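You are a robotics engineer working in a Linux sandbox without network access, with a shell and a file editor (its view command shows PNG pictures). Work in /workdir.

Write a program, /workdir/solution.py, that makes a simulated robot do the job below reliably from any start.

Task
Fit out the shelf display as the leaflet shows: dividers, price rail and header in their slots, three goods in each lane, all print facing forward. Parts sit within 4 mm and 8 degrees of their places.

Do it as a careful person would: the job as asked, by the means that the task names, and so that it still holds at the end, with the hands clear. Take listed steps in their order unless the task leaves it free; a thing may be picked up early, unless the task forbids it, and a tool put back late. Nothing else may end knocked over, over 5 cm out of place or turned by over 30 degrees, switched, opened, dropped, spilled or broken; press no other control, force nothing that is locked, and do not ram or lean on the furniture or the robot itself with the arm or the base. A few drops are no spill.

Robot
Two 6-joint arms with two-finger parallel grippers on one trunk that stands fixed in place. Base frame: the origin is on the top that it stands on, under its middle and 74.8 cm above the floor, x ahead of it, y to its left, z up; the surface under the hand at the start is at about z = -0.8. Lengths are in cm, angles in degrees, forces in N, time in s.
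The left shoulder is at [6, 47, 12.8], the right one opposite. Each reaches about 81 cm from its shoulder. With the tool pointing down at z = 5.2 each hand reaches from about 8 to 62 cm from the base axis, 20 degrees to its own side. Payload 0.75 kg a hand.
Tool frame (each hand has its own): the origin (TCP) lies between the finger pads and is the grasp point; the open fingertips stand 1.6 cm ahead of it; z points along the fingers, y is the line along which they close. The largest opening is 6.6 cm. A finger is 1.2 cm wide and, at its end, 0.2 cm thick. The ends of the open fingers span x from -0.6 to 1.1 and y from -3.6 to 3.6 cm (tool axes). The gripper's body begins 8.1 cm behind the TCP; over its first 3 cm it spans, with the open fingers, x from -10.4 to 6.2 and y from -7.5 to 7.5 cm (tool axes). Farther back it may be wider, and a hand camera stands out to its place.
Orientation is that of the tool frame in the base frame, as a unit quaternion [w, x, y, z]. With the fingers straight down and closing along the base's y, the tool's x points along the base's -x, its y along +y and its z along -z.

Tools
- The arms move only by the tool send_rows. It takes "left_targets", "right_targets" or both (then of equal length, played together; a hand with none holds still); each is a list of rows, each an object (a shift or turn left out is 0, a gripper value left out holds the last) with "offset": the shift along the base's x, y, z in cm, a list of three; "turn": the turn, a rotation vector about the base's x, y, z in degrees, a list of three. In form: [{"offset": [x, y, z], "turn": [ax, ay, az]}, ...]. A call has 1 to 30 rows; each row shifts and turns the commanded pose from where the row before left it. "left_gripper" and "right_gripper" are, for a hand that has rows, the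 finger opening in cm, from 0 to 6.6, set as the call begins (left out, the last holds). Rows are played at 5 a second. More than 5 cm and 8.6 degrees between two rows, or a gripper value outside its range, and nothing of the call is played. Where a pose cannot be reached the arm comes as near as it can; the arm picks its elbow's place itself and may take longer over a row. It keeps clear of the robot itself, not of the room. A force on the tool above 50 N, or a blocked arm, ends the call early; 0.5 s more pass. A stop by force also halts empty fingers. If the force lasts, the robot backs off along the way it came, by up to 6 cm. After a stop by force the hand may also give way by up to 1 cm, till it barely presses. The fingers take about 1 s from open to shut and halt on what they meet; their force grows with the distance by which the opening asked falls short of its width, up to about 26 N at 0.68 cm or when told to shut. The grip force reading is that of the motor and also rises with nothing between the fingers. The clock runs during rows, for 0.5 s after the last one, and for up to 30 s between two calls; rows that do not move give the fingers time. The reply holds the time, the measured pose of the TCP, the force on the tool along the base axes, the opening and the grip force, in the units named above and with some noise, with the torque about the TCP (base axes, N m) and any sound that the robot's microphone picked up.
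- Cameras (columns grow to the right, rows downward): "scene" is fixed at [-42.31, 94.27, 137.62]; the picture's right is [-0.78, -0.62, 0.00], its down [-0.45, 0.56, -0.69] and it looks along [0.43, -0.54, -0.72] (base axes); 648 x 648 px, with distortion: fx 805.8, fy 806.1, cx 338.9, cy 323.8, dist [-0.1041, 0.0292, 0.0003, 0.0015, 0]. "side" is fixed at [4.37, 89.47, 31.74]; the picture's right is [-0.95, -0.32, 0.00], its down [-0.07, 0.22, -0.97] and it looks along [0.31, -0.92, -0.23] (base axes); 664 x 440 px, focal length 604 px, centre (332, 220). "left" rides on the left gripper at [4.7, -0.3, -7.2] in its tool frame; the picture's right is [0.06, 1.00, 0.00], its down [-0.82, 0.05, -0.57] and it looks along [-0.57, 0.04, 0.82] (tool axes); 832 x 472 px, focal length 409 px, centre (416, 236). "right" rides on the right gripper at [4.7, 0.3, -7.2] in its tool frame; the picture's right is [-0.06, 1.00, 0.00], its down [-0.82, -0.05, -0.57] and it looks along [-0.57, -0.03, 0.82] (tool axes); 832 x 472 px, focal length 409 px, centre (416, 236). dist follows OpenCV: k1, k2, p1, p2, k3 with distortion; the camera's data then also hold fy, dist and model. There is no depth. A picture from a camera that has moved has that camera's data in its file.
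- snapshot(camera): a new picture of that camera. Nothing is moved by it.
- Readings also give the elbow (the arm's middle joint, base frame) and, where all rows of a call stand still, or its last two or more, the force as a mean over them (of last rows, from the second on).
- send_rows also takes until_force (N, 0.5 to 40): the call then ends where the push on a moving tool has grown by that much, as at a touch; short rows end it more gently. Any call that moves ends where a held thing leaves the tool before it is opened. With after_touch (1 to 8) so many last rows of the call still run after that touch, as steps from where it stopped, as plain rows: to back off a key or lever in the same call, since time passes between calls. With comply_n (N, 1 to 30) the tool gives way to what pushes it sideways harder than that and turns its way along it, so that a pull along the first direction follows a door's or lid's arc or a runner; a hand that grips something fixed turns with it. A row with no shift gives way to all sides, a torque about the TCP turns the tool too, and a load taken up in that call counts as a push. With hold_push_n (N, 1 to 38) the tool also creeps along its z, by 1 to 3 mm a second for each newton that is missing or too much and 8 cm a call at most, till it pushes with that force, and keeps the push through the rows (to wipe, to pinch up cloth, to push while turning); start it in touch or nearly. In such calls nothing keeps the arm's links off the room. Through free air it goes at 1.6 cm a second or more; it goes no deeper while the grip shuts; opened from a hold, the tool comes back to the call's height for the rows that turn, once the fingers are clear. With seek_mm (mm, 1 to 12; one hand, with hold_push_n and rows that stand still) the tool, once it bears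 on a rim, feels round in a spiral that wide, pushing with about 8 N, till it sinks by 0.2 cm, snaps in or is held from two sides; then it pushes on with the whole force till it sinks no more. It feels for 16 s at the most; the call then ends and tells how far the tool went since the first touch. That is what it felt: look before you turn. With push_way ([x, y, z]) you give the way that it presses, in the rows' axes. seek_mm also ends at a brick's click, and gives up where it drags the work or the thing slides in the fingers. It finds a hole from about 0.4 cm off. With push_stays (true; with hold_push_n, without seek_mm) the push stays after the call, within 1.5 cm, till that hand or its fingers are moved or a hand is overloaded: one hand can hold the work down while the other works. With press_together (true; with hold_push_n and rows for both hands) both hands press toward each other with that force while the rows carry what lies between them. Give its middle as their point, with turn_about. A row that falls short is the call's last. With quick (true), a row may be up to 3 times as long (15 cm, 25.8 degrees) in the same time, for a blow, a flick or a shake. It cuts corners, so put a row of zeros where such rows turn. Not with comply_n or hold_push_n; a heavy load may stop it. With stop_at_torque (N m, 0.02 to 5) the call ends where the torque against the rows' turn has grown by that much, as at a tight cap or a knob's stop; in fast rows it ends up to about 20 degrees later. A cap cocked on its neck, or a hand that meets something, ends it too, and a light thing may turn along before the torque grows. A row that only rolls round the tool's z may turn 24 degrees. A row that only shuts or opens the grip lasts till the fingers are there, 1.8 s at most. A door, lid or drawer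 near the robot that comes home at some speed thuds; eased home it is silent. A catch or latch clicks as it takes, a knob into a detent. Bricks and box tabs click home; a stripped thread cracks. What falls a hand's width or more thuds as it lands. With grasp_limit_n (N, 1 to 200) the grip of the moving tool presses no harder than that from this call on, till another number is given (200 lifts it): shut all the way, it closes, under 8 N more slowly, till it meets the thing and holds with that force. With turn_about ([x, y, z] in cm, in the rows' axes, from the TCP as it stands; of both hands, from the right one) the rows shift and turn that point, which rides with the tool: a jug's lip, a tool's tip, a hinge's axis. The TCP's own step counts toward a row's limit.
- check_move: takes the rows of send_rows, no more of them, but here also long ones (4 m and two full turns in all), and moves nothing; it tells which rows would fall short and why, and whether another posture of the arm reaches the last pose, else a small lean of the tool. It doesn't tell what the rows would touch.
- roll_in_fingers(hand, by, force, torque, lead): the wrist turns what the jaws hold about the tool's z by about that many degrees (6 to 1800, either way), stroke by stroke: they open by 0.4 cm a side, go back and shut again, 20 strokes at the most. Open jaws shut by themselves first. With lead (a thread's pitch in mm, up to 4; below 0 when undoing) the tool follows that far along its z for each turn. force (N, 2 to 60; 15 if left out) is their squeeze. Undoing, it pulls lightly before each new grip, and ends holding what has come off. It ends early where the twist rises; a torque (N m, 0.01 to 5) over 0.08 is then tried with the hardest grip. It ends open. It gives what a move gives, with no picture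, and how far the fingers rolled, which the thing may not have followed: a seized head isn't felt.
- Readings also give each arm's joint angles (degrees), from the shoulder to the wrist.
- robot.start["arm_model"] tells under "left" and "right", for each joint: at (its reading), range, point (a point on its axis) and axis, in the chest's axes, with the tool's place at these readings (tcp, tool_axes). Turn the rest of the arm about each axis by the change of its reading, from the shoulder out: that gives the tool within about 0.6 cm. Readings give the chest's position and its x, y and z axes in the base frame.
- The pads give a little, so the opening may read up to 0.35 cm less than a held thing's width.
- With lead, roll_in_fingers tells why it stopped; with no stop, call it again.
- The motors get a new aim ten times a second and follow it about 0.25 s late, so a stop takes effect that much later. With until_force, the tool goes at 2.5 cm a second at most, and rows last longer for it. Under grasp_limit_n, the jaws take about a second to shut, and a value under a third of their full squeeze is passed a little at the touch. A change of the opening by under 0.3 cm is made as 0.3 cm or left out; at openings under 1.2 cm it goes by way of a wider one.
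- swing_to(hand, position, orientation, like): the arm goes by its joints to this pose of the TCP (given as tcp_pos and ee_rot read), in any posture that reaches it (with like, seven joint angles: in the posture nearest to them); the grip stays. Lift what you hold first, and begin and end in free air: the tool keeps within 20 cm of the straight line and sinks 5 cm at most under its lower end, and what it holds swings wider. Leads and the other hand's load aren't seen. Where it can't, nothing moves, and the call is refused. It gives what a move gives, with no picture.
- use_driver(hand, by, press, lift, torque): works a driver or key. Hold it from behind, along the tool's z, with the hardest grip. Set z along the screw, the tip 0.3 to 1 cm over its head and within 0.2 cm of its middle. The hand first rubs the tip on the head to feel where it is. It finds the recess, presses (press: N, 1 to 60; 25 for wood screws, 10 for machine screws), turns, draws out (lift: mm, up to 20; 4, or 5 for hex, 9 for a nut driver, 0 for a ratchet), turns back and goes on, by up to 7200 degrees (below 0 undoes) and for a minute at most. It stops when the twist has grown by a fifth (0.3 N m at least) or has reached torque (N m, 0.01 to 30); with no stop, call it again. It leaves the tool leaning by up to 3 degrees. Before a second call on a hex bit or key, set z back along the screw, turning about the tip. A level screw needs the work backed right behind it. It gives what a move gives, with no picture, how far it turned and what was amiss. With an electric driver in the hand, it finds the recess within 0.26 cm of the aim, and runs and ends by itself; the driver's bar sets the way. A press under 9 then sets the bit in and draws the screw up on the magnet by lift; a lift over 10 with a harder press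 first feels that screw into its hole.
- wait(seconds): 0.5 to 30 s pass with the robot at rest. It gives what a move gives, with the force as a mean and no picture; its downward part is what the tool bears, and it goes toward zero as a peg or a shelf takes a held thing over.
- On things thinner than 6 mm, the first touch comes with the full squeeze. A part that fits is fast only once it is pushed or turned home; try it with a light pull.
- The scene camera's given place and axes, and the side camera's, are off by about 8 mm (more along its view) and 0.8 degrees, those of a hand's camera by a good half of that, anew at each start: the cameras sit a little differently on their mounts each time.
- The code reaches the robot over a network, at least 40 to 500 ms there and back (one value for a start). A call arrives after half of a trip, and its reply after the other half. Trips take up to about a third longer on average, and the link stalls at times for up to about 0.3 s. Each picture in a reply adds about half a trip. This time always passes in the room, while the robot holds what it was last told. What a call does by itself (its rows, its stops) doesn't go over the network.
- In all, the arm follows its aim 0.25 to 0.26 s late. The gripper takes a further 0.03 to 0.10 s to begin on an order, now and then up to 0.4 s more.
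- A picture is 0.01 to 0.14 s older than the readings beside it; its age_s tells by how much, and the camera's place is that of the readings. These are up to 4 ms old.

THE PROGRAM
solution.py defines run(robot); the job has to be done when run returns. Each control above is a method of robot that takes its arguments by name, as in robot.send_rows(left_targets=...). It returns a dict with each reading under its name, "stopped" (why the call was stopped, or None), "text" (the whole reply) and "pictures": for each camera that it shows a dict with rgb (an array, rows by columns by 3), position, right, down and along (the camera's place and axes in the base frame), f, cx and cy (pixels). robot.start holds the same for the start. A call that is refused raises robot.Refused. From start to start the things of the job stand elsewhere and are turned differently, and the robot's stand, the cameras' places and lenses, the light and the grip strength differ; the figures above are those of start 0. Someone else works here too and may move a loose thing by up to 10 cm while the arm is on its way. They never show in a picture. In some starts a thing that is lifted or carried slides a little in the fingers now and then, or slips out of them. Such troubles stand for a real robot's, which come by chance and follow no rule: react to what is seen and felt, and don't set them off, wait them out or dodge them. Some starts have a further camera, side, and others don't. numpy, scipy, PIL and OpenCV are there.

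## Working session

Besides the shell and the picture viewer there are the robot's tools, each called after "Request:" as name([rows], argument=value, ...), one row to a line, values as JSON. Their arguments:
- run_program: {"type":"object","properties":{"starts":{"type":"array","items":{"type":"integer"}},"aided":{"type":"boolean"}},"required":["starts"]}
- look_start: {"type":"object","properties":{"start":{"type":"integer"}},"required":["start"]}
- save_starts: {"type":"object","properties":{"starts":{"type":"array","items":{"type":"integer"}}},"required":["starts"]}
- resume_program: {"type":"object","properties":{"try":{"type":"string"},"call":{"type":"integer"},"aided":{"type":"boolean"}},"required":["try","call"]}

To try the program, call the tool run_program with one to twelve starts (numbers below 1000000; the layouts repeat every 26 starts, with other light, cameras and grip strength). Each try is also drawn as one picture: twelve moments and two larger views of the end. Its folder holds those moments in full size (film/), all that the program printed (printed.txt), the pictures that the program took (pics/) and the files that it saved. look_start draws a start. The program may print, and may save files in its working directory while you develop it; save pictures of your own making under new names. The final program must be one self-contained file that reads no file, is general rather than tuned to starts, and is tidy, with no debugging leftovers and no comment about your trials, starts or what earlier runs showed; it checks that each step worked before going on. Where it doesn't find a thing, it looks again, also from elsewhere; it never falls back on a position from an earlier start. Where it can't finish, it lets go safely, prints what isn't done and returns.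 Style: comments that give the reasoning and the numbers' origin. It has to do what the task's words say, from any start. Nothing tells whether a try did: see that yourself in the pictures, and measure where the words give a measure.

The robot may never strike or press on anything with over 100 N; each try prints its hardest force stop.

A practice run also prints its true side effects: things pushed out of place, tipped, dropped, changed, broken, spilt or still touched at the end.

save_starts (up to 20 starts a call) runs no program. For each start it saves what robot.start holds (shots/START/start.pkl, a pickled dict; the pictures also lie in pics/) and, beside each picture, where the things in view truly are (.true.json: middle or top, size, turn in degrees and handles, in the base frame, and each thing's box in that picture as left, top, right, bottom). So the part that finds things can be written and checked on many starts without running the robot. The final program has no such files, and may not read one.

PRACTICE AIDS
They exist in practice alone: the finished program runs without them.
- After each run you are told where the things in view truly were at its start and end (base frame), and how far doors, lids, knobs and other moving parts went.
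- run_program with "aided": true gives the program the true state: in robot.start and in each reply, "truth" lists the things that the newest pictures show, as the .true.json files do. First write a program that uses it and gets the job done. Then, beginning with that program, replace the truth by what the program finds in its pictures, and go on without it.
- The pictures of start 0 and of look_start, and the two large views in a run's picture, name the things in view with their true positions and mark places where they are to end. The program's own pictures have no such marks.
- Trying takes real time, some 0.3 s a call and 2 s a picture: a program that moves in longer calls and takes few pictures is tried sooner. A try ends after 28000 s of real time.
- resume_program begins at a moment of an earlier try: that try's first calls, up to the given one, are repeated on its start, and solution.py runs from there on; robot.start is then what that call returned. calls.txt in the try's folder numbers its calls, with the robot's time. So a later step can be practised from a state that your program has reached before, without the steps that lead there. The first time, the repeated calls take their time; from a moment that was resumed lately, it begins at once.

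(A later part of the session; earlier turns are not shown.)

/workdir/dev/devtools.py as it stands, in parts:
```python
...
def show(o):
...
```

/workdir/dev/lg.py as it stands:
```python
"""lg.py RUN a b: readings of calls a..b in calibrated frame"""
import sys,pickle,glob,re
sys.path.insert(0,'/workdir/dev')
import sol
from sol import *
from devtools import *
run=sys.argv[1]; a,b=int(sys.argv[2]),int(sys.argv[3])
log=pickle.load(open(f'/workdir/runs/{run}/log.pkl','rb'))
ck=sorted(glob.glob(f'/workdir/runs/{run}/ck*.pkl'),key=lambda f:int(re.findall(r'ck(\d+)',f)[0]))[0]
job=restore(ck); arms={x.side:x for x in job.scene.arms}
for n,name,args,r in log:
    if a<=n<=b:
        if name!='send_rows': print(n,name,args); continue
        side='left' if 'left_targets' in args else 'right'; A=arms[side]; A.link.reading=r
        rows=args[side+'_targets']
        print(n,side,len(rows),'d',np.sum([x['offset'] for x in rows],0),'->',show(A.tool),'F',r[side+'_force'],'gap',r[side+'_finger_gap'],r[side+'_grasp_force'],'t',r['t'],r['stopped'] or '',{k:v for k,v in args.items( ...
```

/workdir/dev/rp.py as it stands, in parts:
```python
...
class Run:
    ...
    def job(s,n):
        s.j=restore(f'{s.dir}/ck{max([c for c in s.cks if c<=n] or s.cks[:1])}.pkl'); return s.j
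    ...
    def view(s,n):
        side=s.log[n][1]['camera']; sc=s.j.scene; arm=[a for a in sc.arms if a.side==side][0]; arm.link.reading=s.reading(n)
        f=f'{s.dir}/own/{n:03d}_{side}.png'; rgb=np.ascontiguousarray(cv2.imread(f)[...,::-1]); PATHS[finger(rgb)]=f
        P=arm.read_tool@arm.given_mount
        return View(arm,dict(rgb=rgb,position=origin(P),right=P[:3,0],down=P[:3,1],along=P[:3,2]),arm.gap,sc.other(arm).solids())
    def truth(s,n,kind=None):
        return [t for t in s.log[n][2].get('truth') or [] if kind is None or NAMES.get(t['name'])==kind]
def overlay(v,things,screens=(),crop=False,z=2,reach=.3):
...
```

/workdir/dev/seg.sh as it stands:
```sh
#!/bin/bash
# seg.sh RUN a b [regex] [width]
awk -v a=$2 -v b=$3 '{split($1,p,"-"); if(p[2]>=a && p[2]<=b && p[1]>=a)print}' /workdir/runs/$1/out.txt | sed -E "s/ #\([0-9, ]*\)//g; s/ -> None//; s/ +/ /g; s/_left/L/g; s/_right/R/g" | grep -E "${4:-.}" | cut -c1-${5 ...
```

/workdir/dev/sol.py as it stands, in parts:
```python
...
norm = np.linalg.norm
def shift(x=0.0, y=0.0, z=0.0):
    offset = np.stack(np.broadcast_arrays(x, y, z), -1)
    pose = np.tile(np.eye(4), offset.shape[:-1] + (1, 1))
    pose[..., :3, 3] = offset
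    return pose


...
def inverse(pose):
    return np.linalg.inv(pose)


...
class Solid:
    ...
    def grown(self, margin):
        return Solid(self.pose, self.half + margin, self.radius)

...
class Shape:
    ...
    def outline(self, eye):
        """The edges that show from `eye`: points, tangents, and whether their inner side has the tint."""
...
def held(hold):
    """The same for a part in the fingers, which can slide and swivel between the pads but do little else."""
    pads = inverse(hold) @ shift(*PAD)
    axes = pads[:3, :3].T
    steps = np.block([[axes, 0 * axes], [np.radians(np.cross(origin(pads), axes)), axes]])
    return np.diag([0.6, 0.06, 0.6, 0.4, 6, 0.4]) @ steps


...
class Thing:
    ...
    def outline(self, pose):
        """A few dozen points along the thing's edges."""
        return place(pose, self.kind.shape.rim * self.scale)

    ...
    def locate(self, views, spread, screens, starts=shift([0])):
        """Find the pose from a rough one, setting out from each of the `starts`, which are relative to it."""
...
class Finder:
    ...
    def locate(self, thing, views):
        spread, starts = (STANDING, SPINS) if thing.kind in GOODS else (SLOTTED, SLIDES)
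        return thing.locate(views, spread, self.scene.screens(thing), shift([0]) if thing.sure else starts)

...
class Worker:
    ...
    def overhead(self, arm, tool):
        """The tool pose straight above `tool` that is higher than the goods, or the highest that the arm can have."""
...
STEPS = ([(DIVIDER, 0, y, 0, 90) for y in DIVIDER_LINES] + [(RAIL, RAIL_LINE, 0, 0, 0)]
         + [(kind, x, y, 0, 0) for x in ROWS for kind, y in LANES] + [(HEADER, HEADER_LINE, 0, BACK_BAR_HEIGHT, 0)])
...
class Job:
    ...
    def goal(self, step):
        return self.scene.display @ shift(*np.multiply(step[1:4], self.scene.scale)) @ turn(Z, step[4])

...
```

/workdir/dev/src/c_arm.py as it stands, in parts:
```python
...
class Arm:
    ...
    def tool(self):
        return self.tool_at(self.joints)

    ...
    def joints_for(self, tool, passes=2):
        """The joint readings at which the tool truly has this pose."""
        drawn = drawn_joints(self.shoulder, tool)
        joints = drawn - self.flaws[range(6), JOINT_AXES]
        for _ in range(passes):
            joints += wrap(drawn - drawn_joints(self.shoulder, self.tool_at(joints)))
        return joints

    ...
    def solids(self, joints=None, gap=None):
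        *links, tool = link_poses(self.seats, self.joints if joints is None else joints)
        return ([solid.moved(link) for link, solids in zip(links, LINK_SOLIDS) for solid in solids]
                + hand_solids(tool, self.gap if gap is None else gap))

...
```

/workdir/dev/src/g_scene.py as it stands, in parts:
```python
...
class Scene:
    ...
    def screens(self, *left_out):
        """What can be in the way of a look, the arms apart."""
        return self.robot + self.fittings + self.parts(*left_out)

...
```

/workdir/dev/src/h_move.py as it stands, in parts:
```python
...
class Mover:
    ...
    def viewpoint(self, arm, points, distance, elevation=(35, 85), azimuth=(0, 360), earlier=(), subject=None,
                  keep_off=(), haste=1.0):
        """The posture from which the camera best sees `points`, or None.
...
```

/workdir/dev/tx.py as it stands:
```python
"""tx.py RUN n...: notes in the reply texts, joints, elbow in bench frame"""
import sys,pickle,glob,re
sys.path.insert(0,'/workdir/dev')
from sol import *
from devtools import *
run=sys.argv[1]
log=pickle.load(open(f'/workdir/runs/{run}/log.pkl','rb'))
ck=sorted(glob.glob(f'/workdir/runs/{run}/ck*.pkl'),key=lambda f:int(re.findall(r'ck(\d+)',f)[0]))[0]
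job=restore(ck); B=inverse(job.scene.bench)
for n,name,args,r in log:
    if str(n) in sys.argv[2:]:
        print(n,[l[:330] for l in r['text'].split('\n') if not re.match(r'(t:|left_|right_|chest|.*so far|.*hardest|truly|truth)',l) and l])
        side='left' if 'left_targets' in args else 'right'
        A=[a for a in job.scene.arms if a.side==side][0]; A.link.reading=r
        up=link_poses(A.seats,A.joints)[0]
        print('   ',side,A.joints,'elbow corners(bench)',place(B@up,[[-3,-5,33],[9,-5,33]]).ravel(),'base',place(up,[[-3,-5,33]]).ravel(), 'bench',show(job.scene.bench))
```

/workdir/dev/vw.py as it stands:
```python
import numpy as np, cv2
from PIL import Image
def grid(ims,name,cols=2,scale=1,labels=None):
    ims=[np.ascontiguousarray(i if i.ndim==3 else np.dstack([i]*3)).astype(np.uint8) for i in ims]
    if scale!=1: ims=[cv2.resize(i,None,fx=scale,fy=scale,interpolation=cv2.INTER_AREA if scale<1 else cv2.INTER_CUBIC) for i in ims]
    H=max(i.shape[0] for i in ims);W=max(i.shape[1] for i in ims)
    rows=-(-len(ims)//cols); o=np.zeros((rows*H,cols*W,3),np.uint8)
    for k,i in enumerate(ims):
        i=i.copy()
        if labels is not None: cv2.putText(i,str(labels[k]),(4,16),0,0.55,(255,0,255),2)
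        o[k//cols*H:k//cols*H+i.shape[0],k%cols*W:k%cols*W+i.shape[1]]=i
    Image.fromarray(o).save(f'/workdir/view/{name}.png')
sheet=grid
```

```bash
cd /workdir/dev; python3 lg.py 025_start8 416 425 | cut -c1-230; python3 tx.py 025_start8 422 423 | cut -c1-600; echo; python3 lg.py 025_start4 724 729| cut -c1-230; echo; python3 lg.py 025_start5 845 850| cut -c1-230;echo;  python3 lg.py 025_start5 994 999| cut -c1-230; cat ../runs/025_start8/printed.txt | tail -20 | cut -c1-300
```

```text
416 right 6 d [ 0.32 -0.39 -1.24] -> <31.18 -19.90 10.84 h55.9 l170.2> F [-0.7, -0.2, 1.0] gap 6.6 0.0 t 957.0   
417 right 9 d [-0.27  0.36 -4.24] -> <30.89 -19.64 6.68 h61.3 l169.7> F [-0.3, -0.5, 2.1] gap 6.6 0.0 t 959.3   
418 right 5 d [ 0.77 -0.1   0.34] -> <31.15 -19.75 6.56 h57.9 l169.9> F [-3.3, -2.0, -1.0] gap 6.6 0.1 t 960.9   
419 right 1 d [0. 0. 0.] -> <31.32 -19.77 6.58 h55.6 l169.7> F [-0.8, -0.2, 0.4] gap 4.87 8.3 t 962.9  {'grasp_limit_n': 6, 'right_gripper': 0.0} 
420 right 11 d [-0.03  0.17  4.57] -> <31.24 -19.82 10.34 h57.7 l170.0> F [0.6, 0.8, -2.8] gap 4.87 8.2 t 965.7   
421 right 13 d [-0.38 -0.39 11.99] -> <31.26 -19.84 22.44 h58.0 l169.8> F [0.3, 1.0, -2.7] gap 4.87 8.8 t 968.9   
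422 right 17 d [ 2.76 14.9   0.47] -> <34.22 -7.46 23.79 h20.8 l170.3> F [1.2, 0.8, 0.4] gap 3.05 0.0 t 972.5 stopped in row 12 (right hand): the held thing left the tool; the commanded pose is now the measured one  
423 wait {'seconds': 1.5}
424 right 11 d [-0.08  0.1   5.03] -> <34.23 -7.39 28.95 h31.5 l169.2> F [-4.2, -5.1, -3.7] gap 0.0 25.1 t 977.3   
425 right 5 d [-0.17  0.01  1.98] -> <34.26 -7.53 30.99 h27.6 l169.1> F [-3.7, -5.7, -4.8] gap 0.0 24.5 t 978.9   
422 ["right joints allow a turn about the tool's z of: [130.0, -210.0]", 'stopped in row 12 (right hand): the held thing left the tool; the commanded pose is now the measured one']
    right [56.01 19.89 61.15 -4.17 91.52 36.81] elbow corners(bench) [-28.37 -39.38  45.91 -20.47 -31.35  41.77] base [ 14.85 -42.4   44.94] bench <35.11 1.70 -0.97 h11.1 l0.0>
423 []
    right [56.06 19.92 61.18 -4.26 91.55 36.86] elbow corners(bench) [-28.36 -39.36  45.91 -20.47 -31.33  41.76] base [ 14.85 -42.38  44.94] bench <35.11 1.70 -0.97 h11.1 l0.0>

724 left 5 d [-0.38 -0.45  1.33] -> <20.36 3.02 7.65 h-169.7 l170.0> F [0.2, -4.0, -0.2] gap 6.59 0.1 t 1732.4   
725 left 5 d [ 0.06  0.21 -1.05] -> <20.37 3.10 7.60 h-167.0 l170.0> F [-0.2, -1.7, 1.0] gap 6.59 0.0 t 1734.2   
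726 left 1 d [0. 0. 0.] -> <20.35 3.10 7.56 h-165.7 l170.0> F [0.1, 1.1, 1.9] gap 4.78 9.1 t 1736.1  {'grasp_limit_n': 12, 'left_gripper': 0.0} 
727 left 11 d [ 0.27 -0.08  5.44] -> <20.31 3.20 11.30 h-158.7 l170.0> F [0.4, -0.3, -3.3] gap 4.77 11.9 t 1739.1   
728 left 13 d [ 0.18  0.23 11.76] -> <20.45 3.00 19.83 h-161.0 l169.8> F [0.2, -0.9, 0.5] gap 2.29 0.0 t 1741.7 stopped in row 8 (left hand): the held thing left the tool; the commanded pose is now the measured one  
729 wait {'seconds': 1.5}

845 left 6 d [-0.1  -0.2  -2.41] -> <13.47 7.33 16.60 h-91.4 l179.8> F [0.5, -1.2, 1.7] gap 6.59 0.1 t 2064.1   
846 left 13 d [ 0.17 -0.01 -8.08] -> <13.41 7.32 8.60 h-80.2 l179.7> F [0.7, -0.2, 1.3] gap 6.59 0.0 t 2067.4   
847 left 1 d [0. 0. 0.] -> <13.37 7.31 8.55 h-75.6 l179.7> F [0.9, -0.4, 2.6] gap 5.15 9.5 t 2069.4  {'grasp_limit_n': 12, 'left_gripper': 0.0} 
848 left 11 d [ 0.03 -0.47  5.42] -> <13.39 7.25 12.39 h-103.1 l179.4> F [0.0, -0.7, -4.2] gap 5.14 9.8 t 2072.4   
849 left 14 d [-0.14  0.38 13.28] -> <13.28 7.23 17.51 h-44.9 l179.6> F [-0.7, -1.1, -1.2] gap 3.7 0.0 t 2074.3 stopped in row 5 (left hand): the held thing left the tool; the commanded pose is now the measured one  
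850 wait {'seconds': 1.5}

994 right 1 d [0. 0. 0.] -> <13.71 -12.37 10.89 h-120.7 l179.7> F [-0.7, 0.4, 2.3] gap 5.14 9.8 t 2404.7  {'grasp_limit_n': 12, 'right_gripper': 0.0} 
995 right 11 d [0.02 0.13 5.2 ] -> <13.84 -12.66 14.80 h-39.1 l179.3> F [0.4, 0.4, -5.8] gap 5.14 10.2 t 2407.6   
996 right 14 d [-0.34 -0.6  13.23] -> <13.59 -12.72 28.77 h53.8 l179.6> F [-0.9, -4.4, -6.7] gap 5.14 10.1 t 2411.2   
997 right 12 d [-3.08 -1.81 -0.17] -> <10.65 -14.08 28.58 h136.0 l179.4> F [-0.8, 5.7, 0.4] gap 5.14 9.8 t 2414.4   
998 right 11 d [  0.54   0.88 -11.06] -> <11.09 -13.74 20.10 h10.7 l179.5> F [0.0, 1.4, 0.6] gap 3.38 0.1 t 2417.0 stopped in row 7 (right hand): the held thing left the tool; the commanded pose is now the measured one  
999 wait {'seconds': 1.5}
```

```bash
cd /workdir/dev; ./seg.sh 025_start5 840 1100 "." 170 | grep -v "look " | head -90; tail -5 ../runs/025_start5/out.txt
```

```text
 840-840 locate bottle<13.40 7.58 -0.28 h-63.0 l0.0> [838L,840L] [33] -> [0.636,0.524,0.116] <13.31 7.69 -0.20 h-60.2 l0.0> 
 840-840 plan bottle<13.31 7.69 -0.20 h-60.2 l0.0> <27.65 4.64 1.44 h1.4 l0.0> -> [0.746,[left,<0.35 0.00 8.68 h0.0 l180.0>,5.286,0.000],None,None] 
 840-840 plan bottle<13.31 7.69 -0.20 h-60.2 l0.0> <27.65 4.64 1.44 h1.4 l0.0> -> [0.746,[left,<0.35 0.00 8.68 h0.0 l180.0>,5.286,0.000],None,None] 
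 841-842 park right 
 841-843 come_over left <13.48 7.39 8.48 h89.1 l180.0> 
 843-844 snap left -> 844L 
 844-844 fit bottle<13.31 7.69 -0.20 h-60.2 l0.0> [844L] [33] -> 0.417 <13.26 7.65 -0.18 h-60.2 l0.0> 
 846-847 close_on bottle<13.26 7.65 -0.18 h-60.2 l0.0> [left,<0.35 0.00 8.68 h0.0 l180.0>,5.286,0.000] 
 847-849 rise left -> !! Setback('the left arm stopped: stopped in row 5 (left hand): the held thing left the tool; the commanded pose is now the measured one') 
 840-849 pick bottle<13.31 7.69 -0.20 h-60.2 l0.0> [left,<0.35 0.00 8.68 h0.0 l180.0>,5.286,0.000] -> !! Setback('the left arm stopped: stopped in row 5 (left hand): the 
 840-849 convey bottle<13.31 7.69 -0.20 h-60.2 l0.0> <27.65 4.64 1.44 h1.4 l0.0> -> !! Setback('the left arm stopped: stopped in row 5 (left hand): the held thing left th
 850-852 rise left 
 852-852 rise right 
 849-852 recover 
 852-852 choose bottle <27.65 4.64 1.44 h1.4 l0.0> -> bottle<13.07 7.58 8.83 h-60.1 l0.4> 
 859-859 locate bottle<13.07 7.58 8.83 h-60.1 l0.4> [857L,859L] [33] -> [0.139,-0.224,-0.066] <14.16 8.09 8.79 h-68.5 l0.4> 
 859-859 locate bottle<13.07 7.58 8.83 h-60.1 l0.4> [857L,859L] [33] -> [0.150,-0.150,0.062] <14.10 8.20 8.83 h-166.0 l0.4> 
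 852-859 inspect bottle<13.07 7.58 8.83 h-60.1 l0.4> -> !! Setback('a bottle is not where it was') (0.8s)
 852-859 advance [bottle,-5.130,6.600,0,0] -> !! Setback('a bottle is not where it was') (0.8s)
 860-860 rise left 
 860-860 rise right 
 859-860 recover 
 864-864 locate bottle<15.13 5.13 -0.28 h1.4 l0.0> [862L,864L] [33] -> [0.583,0.476,0.078] <14.17 7.93 -0.33 h-46.3 l0.0> 
 864-864 discover bottle [[-33.039,-7.039],[-2.588,23.412]] [862L,864L] (0.5s)
 860-864 search [bottle] [[-33.039,-7.039],[-2.588,23.412]] [] 2 -> [862L,864L] (0.7s)
 860-864 catch_up (0.7s)
 864-864 choose bottle <27.65 4.64 1.44 h1.4 l0.0> -> bottle<14.17 7.93 -0.33 h-46.3 l0.0> 
 868-868 locate bottle<14.17 7.93 -0.33 h-46.3 l0.0> [866L,868L] [33] -> [0.627,0.516,0.104] <14.19 7.95 -0.32 h-60.3 l0.0> 
 864-868 inspect bottle<14.17 7.93 -0.33 h-46.3 l0.0> (0.7s)
 868-868 plan bottle<14.19 7.95 -0.32 h-60.3 l0.0> <27.65 4.64 1.44 h1.4 l0.0> -> [0.978,[left,<-0.57 0.00 8.52 h180.0 l160.0>,5.286,0.000],None,None] 
 868-868 plan bottle<14.19 7.95 -0.32 h-60.3 l0.0> <27.65 4.64 1.44 h1.4 l0.0> -> [0.978,[left,<-0.57 0.00 8.52 h180.0 l160.0>,5.286,0.000],None,None] 
 869-870 come_over left <13.91 8.45 8.21 h119.6 l160.0> 
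 870-871 snap left -> 871L 
 871-871 fit bottle<14.19 7.95 -0.32 h-60.3 l0.0> [871L] [33] -> 0.616 <14.21 7.96 -0.32 h-60.3 l0.0> 
 874-875 close_on bottle<14.21 7.96 -0.32 h-60.3 l0.0> [left,<-0.57 0.00 8.52 h180.0 l160.0>,5.286,0.000] 
 875-877 rise left 
 868-877 pick bottle<14.19 7.95 -0.32 h-60.3 l0.0> [left,<-0.57 0.00 8.52 h180.0 l160.0>,5.286,0.000] 
 868-877 convey bottle<14.19 7.95 -0.32 h-60.3 l0.0> <27.65 4.64 1.44 h1.4 l0.0> 
 864-877 advance [bottle,-5.130,6.600,0,0] (1.0s)
 877-877 choose bottle <27.65 4.64 1.44 h1.4 l0.0> -> bottle<14.17 8.04 17.19 h-60.5 l0.9> 
 877-877 plan bottle<14.17 8.04 17.19 h-60.5 l0.9> <27.65 4.64 1.44 h1.4 l0.0> -> [0.535,[left,<-0.57 0.00 8.52 h180.0 l160.0>,5.286,0.000],None,None] 
 877-877 plan bottle<14.17 8.04 17.19 h-60.5 l0.9> <27.65 4.64 1.44 h1.4 l0.0> -> [0.535,[left,<-0.57 0.00 8.52 h180.0 l160.0>,5.286,0.000],None,None] 
 877-877 roomiest bottle<14.17 8.04 17.19 h-60.5 l0.9> <27.65 4.64 1.44 h1.4 l0.0> -> <27.85 4.64 1.44 h1.4 l0.0> 
 877-878 come_over left <25.28 4.58 9.96 h-178.6 l160.0> 
 879-880 watch left [<27.08 4.63 9.96 h-178.6 l160.0>,<27.08 4.63 25.96 h-178.6 l160.0>] -> [] (0.8s)
 880-881 snap left -> 881L 
 881-881 locate bottle<25.98 4.48 8.95 h1.2 l0.2> [881L] [33] -> [0.485,0.081,-0.017] <26.04 4.46 9.20 h1.2 l0.6> 
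 881-881 measure_hold left [881L] 
 877-881 bring left <27.65 4.64 1.44 h1.4 l0.0> <25.85 4.60 8.94 h1.4 l0.0> -> [left] (0.9s)
 881-882 put left <27.45 4.63 7.24 h1.4 l0.0> 0.200 
 882-883 put left <27.85 4.64 4.94 h1.4 l0.0> 
 883-884 put left <27.85 4.64 2.24 h1.4 l0.0> 0.500 
 884-885 snap left -> 885L 
 885-885 locate bottle<27.88 4.79 2.25 h1.4 l0.2> [885L] [33] -> [0.473,0.088,-0.012] <28.02 4.78 2.04 h1.5 l0.5> 
 885-885 measure_hold left [885L] 
 885-887 put left <27.65 4.64 1.84 h1.4 l0.0> 
 888-889 release left <27.65 4.64 1.44 h1.4 l0.0> 
 889-891 rise left 
 877-891 set_down left <27.65 4.64 1.44 h1.4 l0.0> (1.1s)
 877-891 convey bottle<14.17 8.04 17.19 h-60.5 l0.9> <27.65 4.64 1.44 h1.4 l0.0> (1.1s)
 877-891 advance [bottle,-5.130,6.600,0,0] (1.2s)
 891-891 choose bottle <27.65 4.64 1.44 h1.4 l0.0> -> bottle<27.65 4.64 1.44 h1.4 l0.0> 
 897-897 locate bottle<27.65 4.64 1.44 h1.4 l0.0> [894L,897L] [33] -> [0.578,0.352,0.080] <27.34 4.65 1.53 h0.2 l0.0> 
 897-897 locate box<27.85 -9.61 1.38 h1.9 l0.0> [894L,897L] [35] -> [0.539,0.479,0.029] <27.88 -9.68 1.38 h1.8 l0.0> 
 897-897 locate bottle<33.21 4.80 1.51 h5.4 l0.0> [894L,897L] [33] -> [0.552,0.370,0.062] <33.18 4.76 1.51 h4.7 l0.0> 
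 897-897 locate bottle<38.78 4.89 1.50 h2.2 l0.0> [894L,897L] [33] -> [0.463,0.253,0.009] <38.74 4.82 1.50 h2.6 l0.0> 
 897-897 locate can<33.44 -2.27 1.47 h1.5 l0.0> [894L,897L] [35] -> [0.571,0.224,0.094] <33.42 -2.28 1.49 h1.6 l0.0> 
 891-897 inspect bottle<27.65 4.64 1.44 h1.4 l0.0> 
 897-897 plan bottle<27.34 4.65 1.53 h0.2 l0.0> <27.65 4.64 1.44 h1.4 l0.0> -> [0.808,[left,<0.22 0.00 8.73 h0.0 l170.0>,5.286,0.000],None,None] 
 897-897 plan bottle<27.34 4.65 1.53 h0.2 l0.0> <27.65 4.64 1.44 h1.4 l0.0> -> [0.808,[left,<0.22 0.00 8.73 h0.0 l170.0>,5.286,0.000],None,None] 
 898-900 come_over left <27.56 4.65 10.27 h0.2 l170.0> 
 900-901 snap left -> 901L 
 901-901 fit bottle<27.34 4.65 1.53 h0.2 l0.0> [901L] [33] -> 0.508 <27.33 4.70 1.54 h0.1 l0.0> 
 904-905 close_on bottle<27.33 4.70 1.54 h0.1 l0.0> [left,<0.22 0.00 8.73 h0.0 l170.0>,5.286,0.000] 
 905-907 rise left 
 897-907 pick bottle<27.34 4.65 1.53 h0.2 l0.0> [left,<0.22 0.00 8.73 h0.0 l170.0>,5.286,0.000] 
 897-907 convey bottle<27.34 4.65 1.53 h0.2 l0.0> <27.65 4.64 1.44 h1.4 l0.0> 
 891-907 advance [bottle,-5.130,6.600,0,0] (0.7s)
 907-907 choose bottle <27.65 4.64 1.44 h1.4 l0.0> -> bottle<27.01 4.80 17.37 h0.4 l0.4> 
 907-907 plan bottle<27.01 4.80 17.37 h0.4 l0.4> <27.65 4.64 1.44 h1.4 l0.0> -> [0.442,[left,<0.22 0.00 8.73 h0.0 l170.0>,5.286,0.000],None,None] 
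 907-907 plan bottle<27.01 4.80 17.37 h0.4 l0.4> <27.65 4.64 1.44 h1.4 l0.0> -> [0.442,[left,<0.22 0.00 8.73 h0.0 l170.0>,5.286,0.000],None,None] 
 907-907 roomiest bottle<27.01 4.80 17.37 h0.4 l0.4> <27.65 4.64 1.44 h1.4 l0.0> -> <27.85 4.64 1.44 h1.4 l0.0> 
 907-908 come_over left <26.07 4.60 10.18 h1.4 l170.0> 
 909-909 watch left [<27.87 4.64 10.18 h1.4 l170.0>,<27.87 4.64 26.18 h1.4 l170.0>] -> [] (0.8s)
 909-910 snap left -> 910L 
 910-910 locate bottle<25.80 4.66 8.39 h1.5 l0.3> [910L] [33] -> [0.264,0.243,0.040] <26.00 4.69 8.36 h1.4 l0.5> 
 910-910 measure_hold left [910L] 
 907-910 bring left <27.65 4.64 1.44 h1.4 l0.0> <25.85 4.60 8.94 h1.4 l0.0> -> [left] (1.0s)
 910-912 put left <27.45 4.63 7.24 h1.4 l0.0> 0.200 
 912-914 put left <27.85 4.64 4.94 h1.4 l0.0> 
1083-1099  put_back  -> None (0.7s)
1099-1100  park left -> None 
1100-1101  park right -> None 
1083-1101 leave  -> None (0.7s)
calls 1101 t 2666.1 real 1785 cpu 117
```

```bash
cd /workdir/dev; ./seg.sh 025_start5 930 1101 "convey|inspect|plan|blocker|siding" 200 | awk '!s[$0]++' | head -50; tail -7 ../runs/025_start5/out.txt | head -3; grep -h "Stopped" ../runs/025_start5/out.txt; ls ../runs/025_start5 | grep -v ck; cat ../runs/025_start5/printed.txt | tail -5 | cut -c1-300
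```

```text
 932-937 inspect box<34.33 -9.33 1.39 h0.4 l0.0> 
 937-937 plan box<34.28 -9.35 1.37 h1.2 l0.0> <33.52 -9.46 1.44 h1.4 l0.0> -> [inf,[left,<0.70 0.00 7.53 h0.0 l90.0>,5.610,0.000],None,None] 
 937-937 blocker box<34.28 -9.35 1.37 h1.2 l0.0> <33.52 -9.46 1.44 h1.4 l0.0> [can<10.73 -7.64 -0.22 h-8.5 l0.0>] -> can<10.73 -7.64 -0.22 h-8.5 l0.0> 
 937-944 inspect can<10.73 -7.64 -0.22 h-8.5 l0.0> (1.1s)
 944-944 plan can<10.74 -7.59 -0.31 h-8.1 l0.0> <13.93 -1.65 -0.28 h-7.9 l0.0> -> [0.398,[right,<0.30 0.17 11.16 h0.0 l180.0>,5.178,0.000],None,None] 
 944-944 plan can<10.74 -7.59 -0.31 h-8.1 l0.0> <12.36 -8.18 -0.28 h-179.0 l0.0> -> [1.109,[right,<-0.17 0.30 11.16 h0.0 l180.0>,5.178,0.000],None,None] 
 944-944 plan can<10.74 -7.59 -0.31 h-8.1 l0.0> <13.55 -12.72 -0.28 h3.6 l0.0> -> [0.376,[right,<0.30 0.17 11.16 h0.0 l180.0>,5.178,0.000],None,None] 
 944-944 plan can<10.74 -7.59 -0.31 h-8.1 l0.0> <12.70 -13.64 -0.28 h-136.8 l0.0> -> [0.806,[right,<-0.17 0.30 11.16 h0.0 l180.0>,5.178,0.000],None,None] 
 944-944 plan can<10.74 -7.59 -0.31 h-8.1 l0.0> <10.22 -11.45 -0.28 h-150.5 l0.0> -> [0.899,[right,<-0.17 0.30 11.16 h0.0 l180.0>,5.178,0.000],None,None] 
 944-944 plan can<10.74 -7.59 -0.31 h-8.1 l0.0> <14.24 -19.19 -0.28 h-149.0 l0.0> -> [0.898,[right,<-0.17 0.30 11.16 h0.0 l180.0>,5.178,0.000],None,None] 
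 944-944 plan can<10.74 -7.59 -0.31 h-8.1 l0.0> <12.89 -18.45 -0.28 h-151.4 l0.0> -> [0.918,[right,<-0.17 0.30 11.16 h0.0 l180.0>,5.178,0.000],None,None] 
 944-944 plan can<10.74 -7.59 -0.31 h-8.1 l0.0> <18.90 -24.52 -0.28 h-37.1 l0.0> -> [0.583,[right,<0.40 0.23 11.09 h30.0 l170.0>,5.178,0.000],None,None] 
 944-944 siding can<10.74 -7.59 -0.31 h-8.1 l0.0> [<34.28 -9.35 1.37 h1.2 l0.0>,<33.52 -9.46 1.44 h1.4 l0.0>] -> <13.55 -12.72 -0.28 h3.6 l0.0> (1.5s)
 944-955 convey can<10.74 -7.59 -0.31 h-8.1 l0.0> <13.55 -12.72 -0.28 h3.6 l0.0> 
 955-955 plan can<10.52 -8.16 17.80 h-8.8 l0.5> <13.55 -12.72 -0.28 h3.6 l0.0> -> [0.276,[right,<0.30 0.17 11.16 h90.0 l180.0>,5.178,0.000],None,None] 
 955-973 convey can<10.52 -8.16 17.80 h-8.8 l0.5> <13.55 -12.72 -0.28 h3.6 l0.0> (1.1s)
 973-978 inspect box<34.28 -9.35 1.37 h1.2 l0.0> 
 978-978 plan box<34.37 -9.38 1.42 h-1.1 l0.0> <33.52 -9.46 1.44 h1.4 l0.0> -> [inf,[left,<0.70 0.00 7.53 h0.0 l90.0>,5.610,0.000],None,None] 
 978-978 blocker box<34.37 -9.38 1.42 h-1.1 l0.0> <33.52 -9.46 1.44 h1.4 l0.0> [can<13.55 -12.72 -0.28 h3.6 l0.0>] -> can<13.55 -12.72 -0.28 h3.6 l0.0> 
 978-983 inspect can<13.55 -12.72 -0.28 h3.6 l0.0> 
 983-983 plan can<13.47 -12.63 -0.26 h3.4 l0.0> <14.65 -1.26 -0.28 h138.2 l0.0> -> [0.787,[right,<0.34 -0.09 11.16 h0.0 l180.0>,5.178,0.000],None,None] 
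 983-983 plan can<13.47 -12.63 -0.26 h3.4 l0.0> <14.07 3.20 -0.28 h-80.8 l0.0> -> [0.673,[right,<0.40 0.23 11.09 h30.0 l170.0>,5.178,0.000],None,None] 
 983-983 plan can<13.47 -12.63 -0.26 h3.4 l0.0> <14.58 7.50 -0.28 h0.1 l0.0> -> [0.926,[right,<0.28 -0.49 11.00 h-60.0 l160.0>,5.178,0.000],None,None] 
 983-983 plan can<13.47 -12.63 -0.26 h3.4 l0.0> <12.62 7.27 -0.28 h-31.6 l0.0> -> [0.877,[right,<0.49 -0.28 11.00 h-30.0 l160.0>,5.178,0.000],None,None] 
 983-983 plan can<13.47 -12.63 -0.26 h3.4 l0.0> <12.50 -13.70 -0.28 h-69.2 l0.0> -> [0.460,[right,<-0.09 0.34 11.16 h0.0 l180.0>,5.178,0.000],None,None] 
 983-983 plan can<13.47 -12.63 -0.26 h3.4 l0.0> <12.47 11.03 -0.28 h-23.0 l0.0> -> [1.349,[right,<0.46 -0.46 10.90 h-45.0 l150.0>,5.178,0.000],None,None] 
 983-983 plan can<13.47 -12.63 -0.26 h3.4 l0.0> <10.64 -13.97 -0.28 h29.3 l0.0> -> [0.364,[right,<0.25 0.25 11.16 h0.0 l180.0>,5.178,0.000],None,None] 
 983-983 plan can<13.47 -12.63 -0.26 h3.4 l0.0> <15.52 -21.19 -0.28 h-84.6 l0.0> -> [0.595,[right,<-0.12 0.45 11.09 h105.0 l170.0>,5.178,0.000],None,None] 
 983-983 siding can<13.47 -12.63 -0.26 h3.4 l0.0> [<34.37 -9.38 1.42 h-1.1 l0.0>,<33.52 -9.46 1.44 h1.4 l0.0>] -> <10.64 -13.97 -0.28 h29.3 l0.0> (1.4s)
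 983-996 convey can<13.47 -12.63 -0.26 h3.4 l0.0> <10.64 -13.97 -0.28 h29.3 l0.0> 
 996-996 plan can<13.31 -13.04 17.61 h2.7 l0.4> <10.64 -13.97 -0.28 h29.3 l0.0> -> [0.254,[right,<0.25 0.25 11.16 h0.0 l180.0>,5.178,0.000],None,None] 
 996-998 convey can<13.31 -13.04 17.61 h2.7 l0.4> <10.64 -13.97 -0.28 h29.3 l0.0> -> !! Setback('the right arm stopped: stopped in row 7 (right hand): the held thing left the tool; the commanded pose 
1000-1006 inspect box<34.37 -9.38 1.42 h-1.1 l0.0> 
1006-1006 plan box<34.33 -9.34 1.34 h1.3 l0.0> <33.52 -9.46 1.44 h1.4 l0.0> -> [inf,[left,<0.70 0.00 7.53 h0.0 l90.0>,5.610,0.000],None,None] 
1006-1006 blocker box<34.33 -9.34 1.34 h1.3 l0.0> <33.52 -9.46 1.44 h1.4 l0.0> [can<10.92 -14.14 8.94 h28.9 l0.5>] -> can<10.92 -14.14 8.94 h28.9 l0.5> 
1006-1011 inspect can<10.92 -14.14 8.94 h28.9 l0.5> -> !! Setback('a can is not where it was') (0.7s)
1017-1025 inspect box<34.33 -9.34 1.34 h1.3 l0.0> (1.2s)
1025-1025 plan box<34.33 -9.36 1.35 h0.9 l0.0> <33.52 -9.46 1.44 h1.4 l0.0> -> [inf,[left,<0.70 0.00 7.53 h0.0 l90.0>,5.610,0.000],None,None] 
1025-1025 blocker box<34.33 -9.36 1.35 h0.9 l0.0> <33.52 -9.46 1.44 h1.4 l0.0> [can<10.91 -14.49 -0.29 h30.5 l0.0>] -> can<10.91 -14.49 -0.29 h30.5 l0.0> 
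1025-1033 inspect can<10.91 -14.49 -0.29 h30.5 l0.0> (1.2s)
1033-1033 plan can<10.87 -14.47 -0.24 h30.6 l0.0> <14.09 -2.74 -0.28 h-62.9 l0.0> -> [0.672,[right,<0.35 0.00 11.16 h0.0 l180.0>,5.178,0.000],None,None] 
1033-1033 plan can<10.87 -14.47 -0.24 h30.6 l0.0> <13.17 -3.58 -0.28 h116.6 l0.0> -> [0.638,[right,<-0.00 -0.35 11.16 h0.0 l180.0>,5.178,0.000],None,None] 
1033-1033 plan can<10.87 -14.47 -0.24 h30.6 l0.0> <12.80 -10.24 -0.28 h5.3 l0.0> -> [0.372,[right,<0.30 -0.18 11.16 h0.0 l180.0>,5.178,0.000],None,None] 
1033-1033 plan can<10.87 -14.47 -0.24 h30.6 l0.0> <10.97 -8.82 -0.28 h140.0 l0.0> -> [0.740,[right,<0.30 -0.18 11.16 h0.0 l180.0>,5.178,0.000],None,None] 
1033-1033 plan can<10.87 -14.47 -0.24 h30.6 l0.0> <14.23 -14.25 -0.28 h-122.3 l0.0> -> [0.966,[right,<-0.25 0.25 11.16 h0.0 l180.0>,5.178,0.000],None,None] 
1033-1033 plan can<10.87 -14.47 -0.24 h30.6 l0.0> <14.18 -18.08 -0.28 h16.6 l0.0> -> [0.378,[right,<0.34 -0.09 11.16 h0.0 l180.0>,5.178,0.000],None,None] 
1033-1033 plan can<10.87 -14.47 -0.24 h30.6 l0.0> <10.55 -13.99 -0.28 h76.7 l0.0> -> [0.402,[right,<0.17 -0.30 11.16 h0.0 l180.0>,5.178,0.000],None,None] 
1033-1033 plan can<10.87 -14.47 -0.24 h30.6 l0.0> <15.90 -22.25 -0.28 h-172.6 l0.0> -> [0.926,[right,<0.23 -0.40 11.09 h-60.0 l170.0>,5.178,0.000],None,None] 
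1033-1033 siding can<10.87 -14.47 -0.24 h30.6 l0.0> [<34.33 -9.36 1.35 h0.9 l0.0>,<33.52 -9.46 1.44 h1.4 l0.0>] -> <12.80 -10.24 -0.28 h5.3 l0.0> (1.4s)
1033-1044 convey can<10.87 -14.47 -0.24 h30.6 l0.0> <12.80 -10.24 -0.28 h5.3 l0.0> 
1083-1099    set_down right <12.80 -14.66 -0.28 h-35.6 l0.0> -> None (0.6s)
1083-1099   convey can<13.01 -10.26 17.41 h4.9 l0.4> <12.80 -14.66 -0.28 h-35.6 l0.0> -> None (0.7s)
1083-1099  put_back  -> None (0.7s)
Stopped, as a can is not where it was. Not in place: 1 x box, 1 x can, 1 x header
calls.txt
film
film.png
log.pkl
out.txt
own
pics
printed.txt
solution.py
```

```bash
cd /workdir/dev; grep -nE "^CK|^OFF|^SETBACK" ../runs/025_start5/out.txt | cut -d: -f2 | awk '/box/ || /SETBACK/' | cut -c1-100; echo;  grep -E "^CK|^OFF|^SETBACK" ../runs/025_start23/out.txt | awk '/box/ || /SETBACK/' | cut -c1-100
cat > tr.py <<'E'
"""tr.py RUN kind x y [a b]: truth of the thing nearest x,y whenever it changes"""
from rp import *
R=Run(sys.argv[1]); p=np.array(sys.argv[3:5],float); last=None
a,b=map(int,sys.argv[5:7]) if len(sys.argv)>5 else (0,9999)
for n in sorted(R.log):
    if not a<=n<=b: continue
    T=[t for t in R.truth(n,sys.argv[2]) if norm(p-t['centre'][:2])<2.5]
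    if T:
        t=T[0]; v=np.r_[t['centre'],t['yaw']/10,t['tilt']/10]
        if last is None or np.abs(v-last).max()>.1: print(n,t['centre'],round(t['yaw']+90,1),t['tilt']); last=v
E
python3 tr.py 025_start5 box 33.8 -9.4 | tail -12; echo
```

```text
SETBACK 91 not found
CK 377 [box,5.130,-6.600,0,0] t 979.8
CK 390 [box,5.130,-6.600,0,0] t 1012.8
CK 407 [box,5.130,-6.600,0,0] t 1045.9
OFF box [-0.17 -0.01 -0.04 -0.    0.   -0.37]
CK 500 [box,0.000,-6.600,0,0] t 1268.3
CK 514 [box,0.000,-6.600,0,0] t 1307.8
CK 531 [box,0.000,-6.600,0,0] t 1342.2
CK 546 [box,0.000,-6.600,0,0] t 1374.1
CK 559 [box,0.000,-6.600,0,0] t 1399.2
CK 574 [box,0.000,-6.600,0,0] t 1434.3
CK 589 [box,0.000,-6.600,0,0] t 1462.1
OFF box [ 0.24  0.12 -0.07  0.   -0.    0.87]
CK 706 [box,-5.130,-6.600,0,0] t 1742.2
CK 720 [box,-5.130,-6.600,0,0] t 1776.3
CK 735 [box,-5.130,-6.600,0,0] t 1814.2
CK 749 [box,-5.130,-6.600,0,0] t 1847.4
SETBACK 752 the box has swivelled in the fingers
CK 755 [box,-5.130,-6.600,0,0] t 1860.9
CK 771 [box,-5.130,-6.600,0,0] t 1890.6
CK 787 [box,-5.130,-6.600,0,0] t 1925.9
CK 799 [box,-5.130,-6.600,0,0] t 1948.7
OFF box [-0.14 -0.01 -0.06 -0.01  0.01  0.57]
SETBACK 849 the left arm stopped
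SETBACK 859 a bottle is not where it was
CK 932 [box,0.000,-6.600,0,0] t 2250.6
CK 955 [box,0.000,-6.600,0,0] t 2316.2
CK 973 [box,0.000,-6.600,0,0] t 2353.2
CK 996 [box,0.000,-6.600,0,0] t 2411.2
SETBACK 998 the right arm stopped
CK 1000 [box,0.000,-6.600,0,0] t 2421.6
SETBACK 1011 a can is not where it was
CK 1017 [box,0.000,-6.600,0,0] t 2464.2
CK 1044 [box,0.000,-6.600,0,0] t 2530.3
CK 1059 [box,0.000,-6.600,0,0] t 2557.7

CK 285 [box,5.130,-6.600,0,0] t 711.1
CK 300 [box,5.130,-6.600,0,0] t 747.4
CK 318 [box,5.130,-6.600,0,0] t 784.6
OFF box [ 0.1  -0.05 -0.05  0.   -0.01 -0.51]
CK 401 [box,0.000,-6.600,0,0] t 988.7
CK 416 [box,0.000,-6.600,0,0] t 1020.9
CK 430 [box,0.000,-6.600,0,0] t 1057.3
OFF box [ 0.13 -0.   -0.06  0.   -0.    0.19]
CK 574 [box,-5.130,-6.600,0,0] t 1385.7
CK 592 [box,-5.130,-6.600,0,0] t 1434.8
CK 614 [box,-5.130,-6.600,0,0] t 1495.0
CK 632 [box,-5.130,-6.600,0,0] t 1542.9
SETBACK 636 the box has swivelled in the fingers
CK 639 [box,-5.130,-6.600,0,0] t 1556.8
CK 652 [box,-5.130,-6.600,0,0] t 1580.5
CK 669 [box,-5.130,-6.600,0,0] t 1617.4
CK 683 [box,-5.130,-6.600,0,0] t 1643.5
OFF box [-0.1   0.14 -0.    0.   -0.01  0.19]
574 [34.3, -9.2, 20.7] 1.0 2
578 [32.9, -9.1, 12.7] 2.0 2
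579 [32.7, -9.0, 12.8] 2.0 3
580 [33.2, -9.0, 10.5] 2.0 2
581 [33.2, -9.0, 7.8] 2.0 2
583 [33.2, -9.0, 7.2] 2.0 1
585 [33.4, -9.1, 7.4] 2.0 1
586 [33.4, -9.0, 6.9] 2.0 1
587 [33.5, -9.0, 6.8] 2.0 0
731 [33.7, -9.0, 6.8] 2.0 0
747 [33.9, -8.9, 6.8] 2.0 0
760 [34.1, -8.9, 6.8] 2.0 0
```

```bash
cd /workdir/dev; ./seg.sh 025_start5 706 770 "plan|locate box|fit box|put |roomiest|watch" 175 | awk '!s[$0]++'; python3 tr.py 025_start5 box 27.8 -9.4 720 800
```

```text
 706-706 locate box<33.76 -9.34 1.38 h2.2 l0.0> [703R,706R] [35] -> [0.640,0.366,0.167] <33.73 -9.37 1.38 h1.8 l0.0> 
 711-711 locate box<41.95 -42.93 -0.19 h165.9 l0.0> [709R,711R] [35] -> [0.580,0.643,0.174] <42.02 -43.03 -0.24 h166.2 l0.0> 
 711-711 plan box<42.02 -43.03 -0.24 h166.2 l0.0> <27.99 -9.60 1.44 h1.4 l0.0> -> [1.119,[right,<-0.47 0.00 8.50 h180.0 l170.0>,5.610,0.000],None,None] 
 715-715 fit box<42.02 -43.03 -0.24 h166.2 l0.0> [715R] [35] -> 0.527 <42.01 -43.06 -0.26 h166.0 l0.0> 
 720-720 plan box<41.96 -43.05 17.54 h165.9 l0.1> <27.99 -9.60 1.44 h1.4 l0.0> -> [0.944,[right,<-0.47 0.00 8.50 h180.0 l170.0>,5.610,0.000],None,None] 
 720-720 roomiest box<41.96 -43.05 17.54 h165.9 l0.1> <27.99 -9.60 1.44 h1.4 l0.0> -> <28.29 -9.59 1.44 h1.4 l0.0> 
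 724-724 watch right [<27.52 -9.61 9.95 h-178.6 l170.0>,<27.52 -9.61 25.95 h-178.6 l170.0>] -> [] (0.8s)
 725-725 locate box<26.25 -9.66 8.79 h1.0 l0.1> [725R] [35] -> [0.494,0.420,0.000] <26.24 -9.67 8.87 h1.1 l0.2> 
 725-726 put right <27.89 -9.60 7.24 h1.4 l0.0> 0.200 
 726-728 put right <28.29 -9.59 4.94 h1.4 l0.0> 
 728-729 put right <28.29 -9.59 2.24 h1.4 l0.0> 0.500 
 730-730 locate box<28.26 -9.64 2.17 h1.3 l0.1> [730R] [35] -> [0.466,0.421,0.000] <27.12 -9.68 1.98 h1.4 l5.9> 
 730-731 put right <27.99 -9.60 1.84 h1.4 l0.0> 
 739-739 locate box<27.99 -9.60 1.44 h1.4 l0.0> [737R,739R] [35] -> [0.657,0.459,0.104] <29.08 -9.56 1.33 h1.3 l0.0> 
 739-739 locate box<27.99 -9.60 1.44 h1.4 l0.0> [737R,739R] [35] -> [0.642,0.470,0.118] <29.14 -9.52 1.35 h1.4 l0.0> 
 739-739 plan box<29.14 -9.52 1.35 h1.4 l0.0> <27.99 -9.60 1.44 h1.4 l0.0> -> [0.852,[right,<-0.47 0.00 8.50 h180.0 l170.0>,5.610,0.000],None,None] 
 743-743 fit box<29.14 -9.52 1.35 h1.4 l0.0> [743R] [35] -> 0.783 <29.12 -9.62 1.36 h1.5 l0.0> 
 749-749 plan box<29.44 -10.00 18.12 h0.9 l0.1> <27.99 -9.60 1.44 h1.4 l0.0> -> [0.345,[right,<-0.47 0.00 8.50 h180.0 l170.0>,5.610,0.000],None,None] 
 749-749 roomiest box<29.44 -10.00 18.12 h0.9 l0.1> <27.99 -9.60 1.44 h1.4 l0.0> -> <28.29 -9.59 1.44 h1.4 l0.0> 
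 751-751 watch right [<27.52 -9.61 9.95 h-178.6 l170.0>,<27.52 -9.61 25.95 h-178.6 l170.0>] -> [] (0.9s)
 752-752 locate box<26.32 -9.61 8.82 h1.6 l0.2> [752R] [35] -> [0.494,0.423,0.000] <25.32 -9.67 8.83 h1.7 l5.1> 
 755-755 plan box<25.35 -9.74 17.77 h1.9 l5.1> <27.99 -9.60 1.44 h1.4 l0.0> -> [1.806,[right,<-0.24 0.03 8.50 h179.8 l164.8>,5.610,0.000],None,None] 
 755-755 roomiest box<25.35 -9.74 17.77 h1.9 l5.1> <27.99 -9.60 1.44 h1.4 l0.0> -> <28.29 -9.59 1.44 h1.4 l0.0> 
 757-757 watch right [<27.74 -9.57 9.94 h-178.8 l164.8>,<27.74 -9.57 25.94 h-178.8 l164.8>] -> [] (0.8s)
 758-758 locate box<26.20 -9.67 9.03 h1.2 l0.2> [758R] [35] -> [0.643,0.425,0.000] <26.24 -9.68 9.06 h1.4 l0.1> 
 758-759 put right <27.89 -9.60 7.24 h1.4 l0.0> 0.200 
 759-763 put right <28.29 -9.59 4.94 h1.4 l0.0> 
 763-764 put right <28.29 -9.59 2.24 h1.4 l0.0> 0.500 
 765-765 locate box<28.15 -9.51 2.30 h1.8 l0.3> [765R] [35] -> [0.532,0.425,0.000] <28.26 -9.54 2.32 h2.0 l0.4> 
 765-767 put right <27.99 -9.60 1.84 h1.4 l0.0> 
722 [26.2, -9.3, 25.9] 2.0 1
723 [25.9, -9.3, 22.9] 3.0 0
724 [26.0, -9.3, 14.3] 2.0 0
726 [27.5, -9.3, 12.8] 2.0 0
727 [28.1, -9.3, 10.4] 2.0 0
728 [28.0, -9.2, 10.5] 2.0 0
729 [28.0, -9.3, 7.6] 2.0 0
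731 [28.3, -9.2, 7.5] 2.0 6
732 [28.3, -9.3, 7.0] 2.0 6
733 [28.9, -9.3, 6.8] 2.0 0
747 [28.9, -9.3, 6.9] 2.0 1
748 [28.8, -9.4, 10.9] 2.0 1
749 [29.3, -9.6, 23.8] 2.0 1
750 [26.0, -9.4, 23.1] 2.0 1
751 [26.1, -9.3, 14.5] 2.0 1
754 [26.0, -9.2, 18.5] 3.0 1
755 [26.2, -9.3, 23.4] 3.0 1
756 [26.5, -9.3, 23.1] 2.0 6
757 [26.5, -9.3, 14.7] 2.0 5
759 [28.3, -9.4, 12.9] 2.0 5
760 [28.6, -9.2, 10.6] 2.0 5
761 [28.4, -9.2, 10.5] 2.0 5
763 [28.6, -9.2, 10.5] 2.0 5
764 [28.4, -9.2, 8.0] 3.0 5
766 [28.0, -9.1, 7.3] 2.0 4
767 [28.1, -9.2, 7.5] 2.0 4
768 [28.1, -9.1, 7.0] 2.0 4
769 [28.5, -9.0, 6.8] 2.0 0
786 [28.4, -9.1, 10.6] 2.0 0
787 [28.6, -9.0, 22.8] 2.0 0
788 [26.1, -9.3, 22.7] 2.0 0
789 [25.9, -9.3, 14.4] 3.0 0
791 [27.5, -9.3, 12.5] 2.0 0
792 [28.1, -9.3, 10.3] 2.0 0
793 [27.9, -9.4, 7.7] 1.0 0
795 [27.6, -9.3, 7.2] 2.0 0
796 [27.6, -9.3, 6.8] 2.0 0
```

```bash
cd /workdir/dev; cat > t25.py <<'E'
from rp import *
R=Run('025_start5'); j=R.job(725); s=j.scene; arm=s.arms[1]; th=arm.load
ims=[];L=[]
for n in (725,730):
    v=R.view(n); th.pose=arm.tool@arm.hold; ims.append(overlay(v,[th],[],z=1)); L.append(f'{n} prior')
    r=th.locate([v],held(arm.hold),s.screens(th),shift(z=np.array([0,-1.3,1.3]))); print(r,show(th.pose)); ims.append(overlay(v,[th],[],z=1)); L.append('fit')
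sheet(ims,'a',2,1,labels=L)
R.view(725); th.pose=arm.tool@arm.hold; goal=j.goal(STEPS[11]); tool=goal@inverse(arm.hold)
pts=np.vstack([th.outline(th.pose),th.outline(goal)])
keep=[x.grown(1) for t in [tool,j.worker.overhead(arm,tool)] for x in arm.solids(arm.joints_for(t))]
print([show(x) for x in s.unexplored], [show(x) for x in s.fittings])
for ko in (keep,[]): print(j.mover.viewpoint(s.arms[0],pts,(17,36),elevation=(15,60),subject=th,keep_off=ko))
print(arm.joints_for(tool),arm.joints_for(j.worker.overhead(arm,tool)),s.arms[0].joints)
E
python3 t25.py; for r in ../runs/025_*; do echo $r $(grep -c "watch .*-> \[\]" $r/out.txt) $(grep -c " watch " $r/out.txt); done
```

```text
Sighting(edges=np.float64(0.526423734815736), colour=np.float64(0.42190444263050053), lead=np.float64(0.0)) <25.05 -9.68 8.70 h1.1 l5.7>
Sighting(edges=np.float64(0.4634100786862441), colour=np.float64(0.42116100942918955), lead=np.float64(0.0)) <27.06 -9.67 1.99 h1.4 l6.0>
[] ['solid<33.35 -2.35 0.39 h1.4 l0.0>[10.14 13.16  0.95]', 'solid<42.62 -2.13 2.47 h1.4 l0.0>[0.86 9.71 1.02]', 'solid<44.85 27.01 1.56 h1.3 l0.3>[ 2.2  10.4   1.93]', 'solid<39.60 26.88 -0.52 h1.3 l0.6>[ 2.2  10.4   1.93]', 'solid<27.27 20.09 -0.62 h91.5 l0.1>[2.2  7.71 1.93]', 'solid<27.15 24.41 -0.72 h91.3 l0.2>[2.2  7.71 1.93]', 'solid<27.04 33.11 -0.73 h91.5 l0.1>[2.2  7.71 1.93]', 'solid<27.07 28.76 -0.75 h91.6 l0.1>[2.2  7.71 1.93]', 'solid<62.93 -5.74 9.93 h-0.6 l28.0>[ 8.1  22.   15.77]']
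None
[ -74.    -17.72  116.98    1.55   22.59 -132.31]
[  64.08   14.09   96.82   -7.06   63.23 -111.03] [  63.98   10.72   70.57   -6.25   92.47 -115.88] [ -89.25  -12.88  115.     40.25   46.65 -121.33]
../runs/025_start1 6 21
../runs/025_start2 5 19
../runs/025_start23 7 23
../runs/025_start3 0 0
../runs/025_start4 3 20
../runs/025_start5 10 26
../runs/025_start6 6 21
../runs/025_start8 1 10
```

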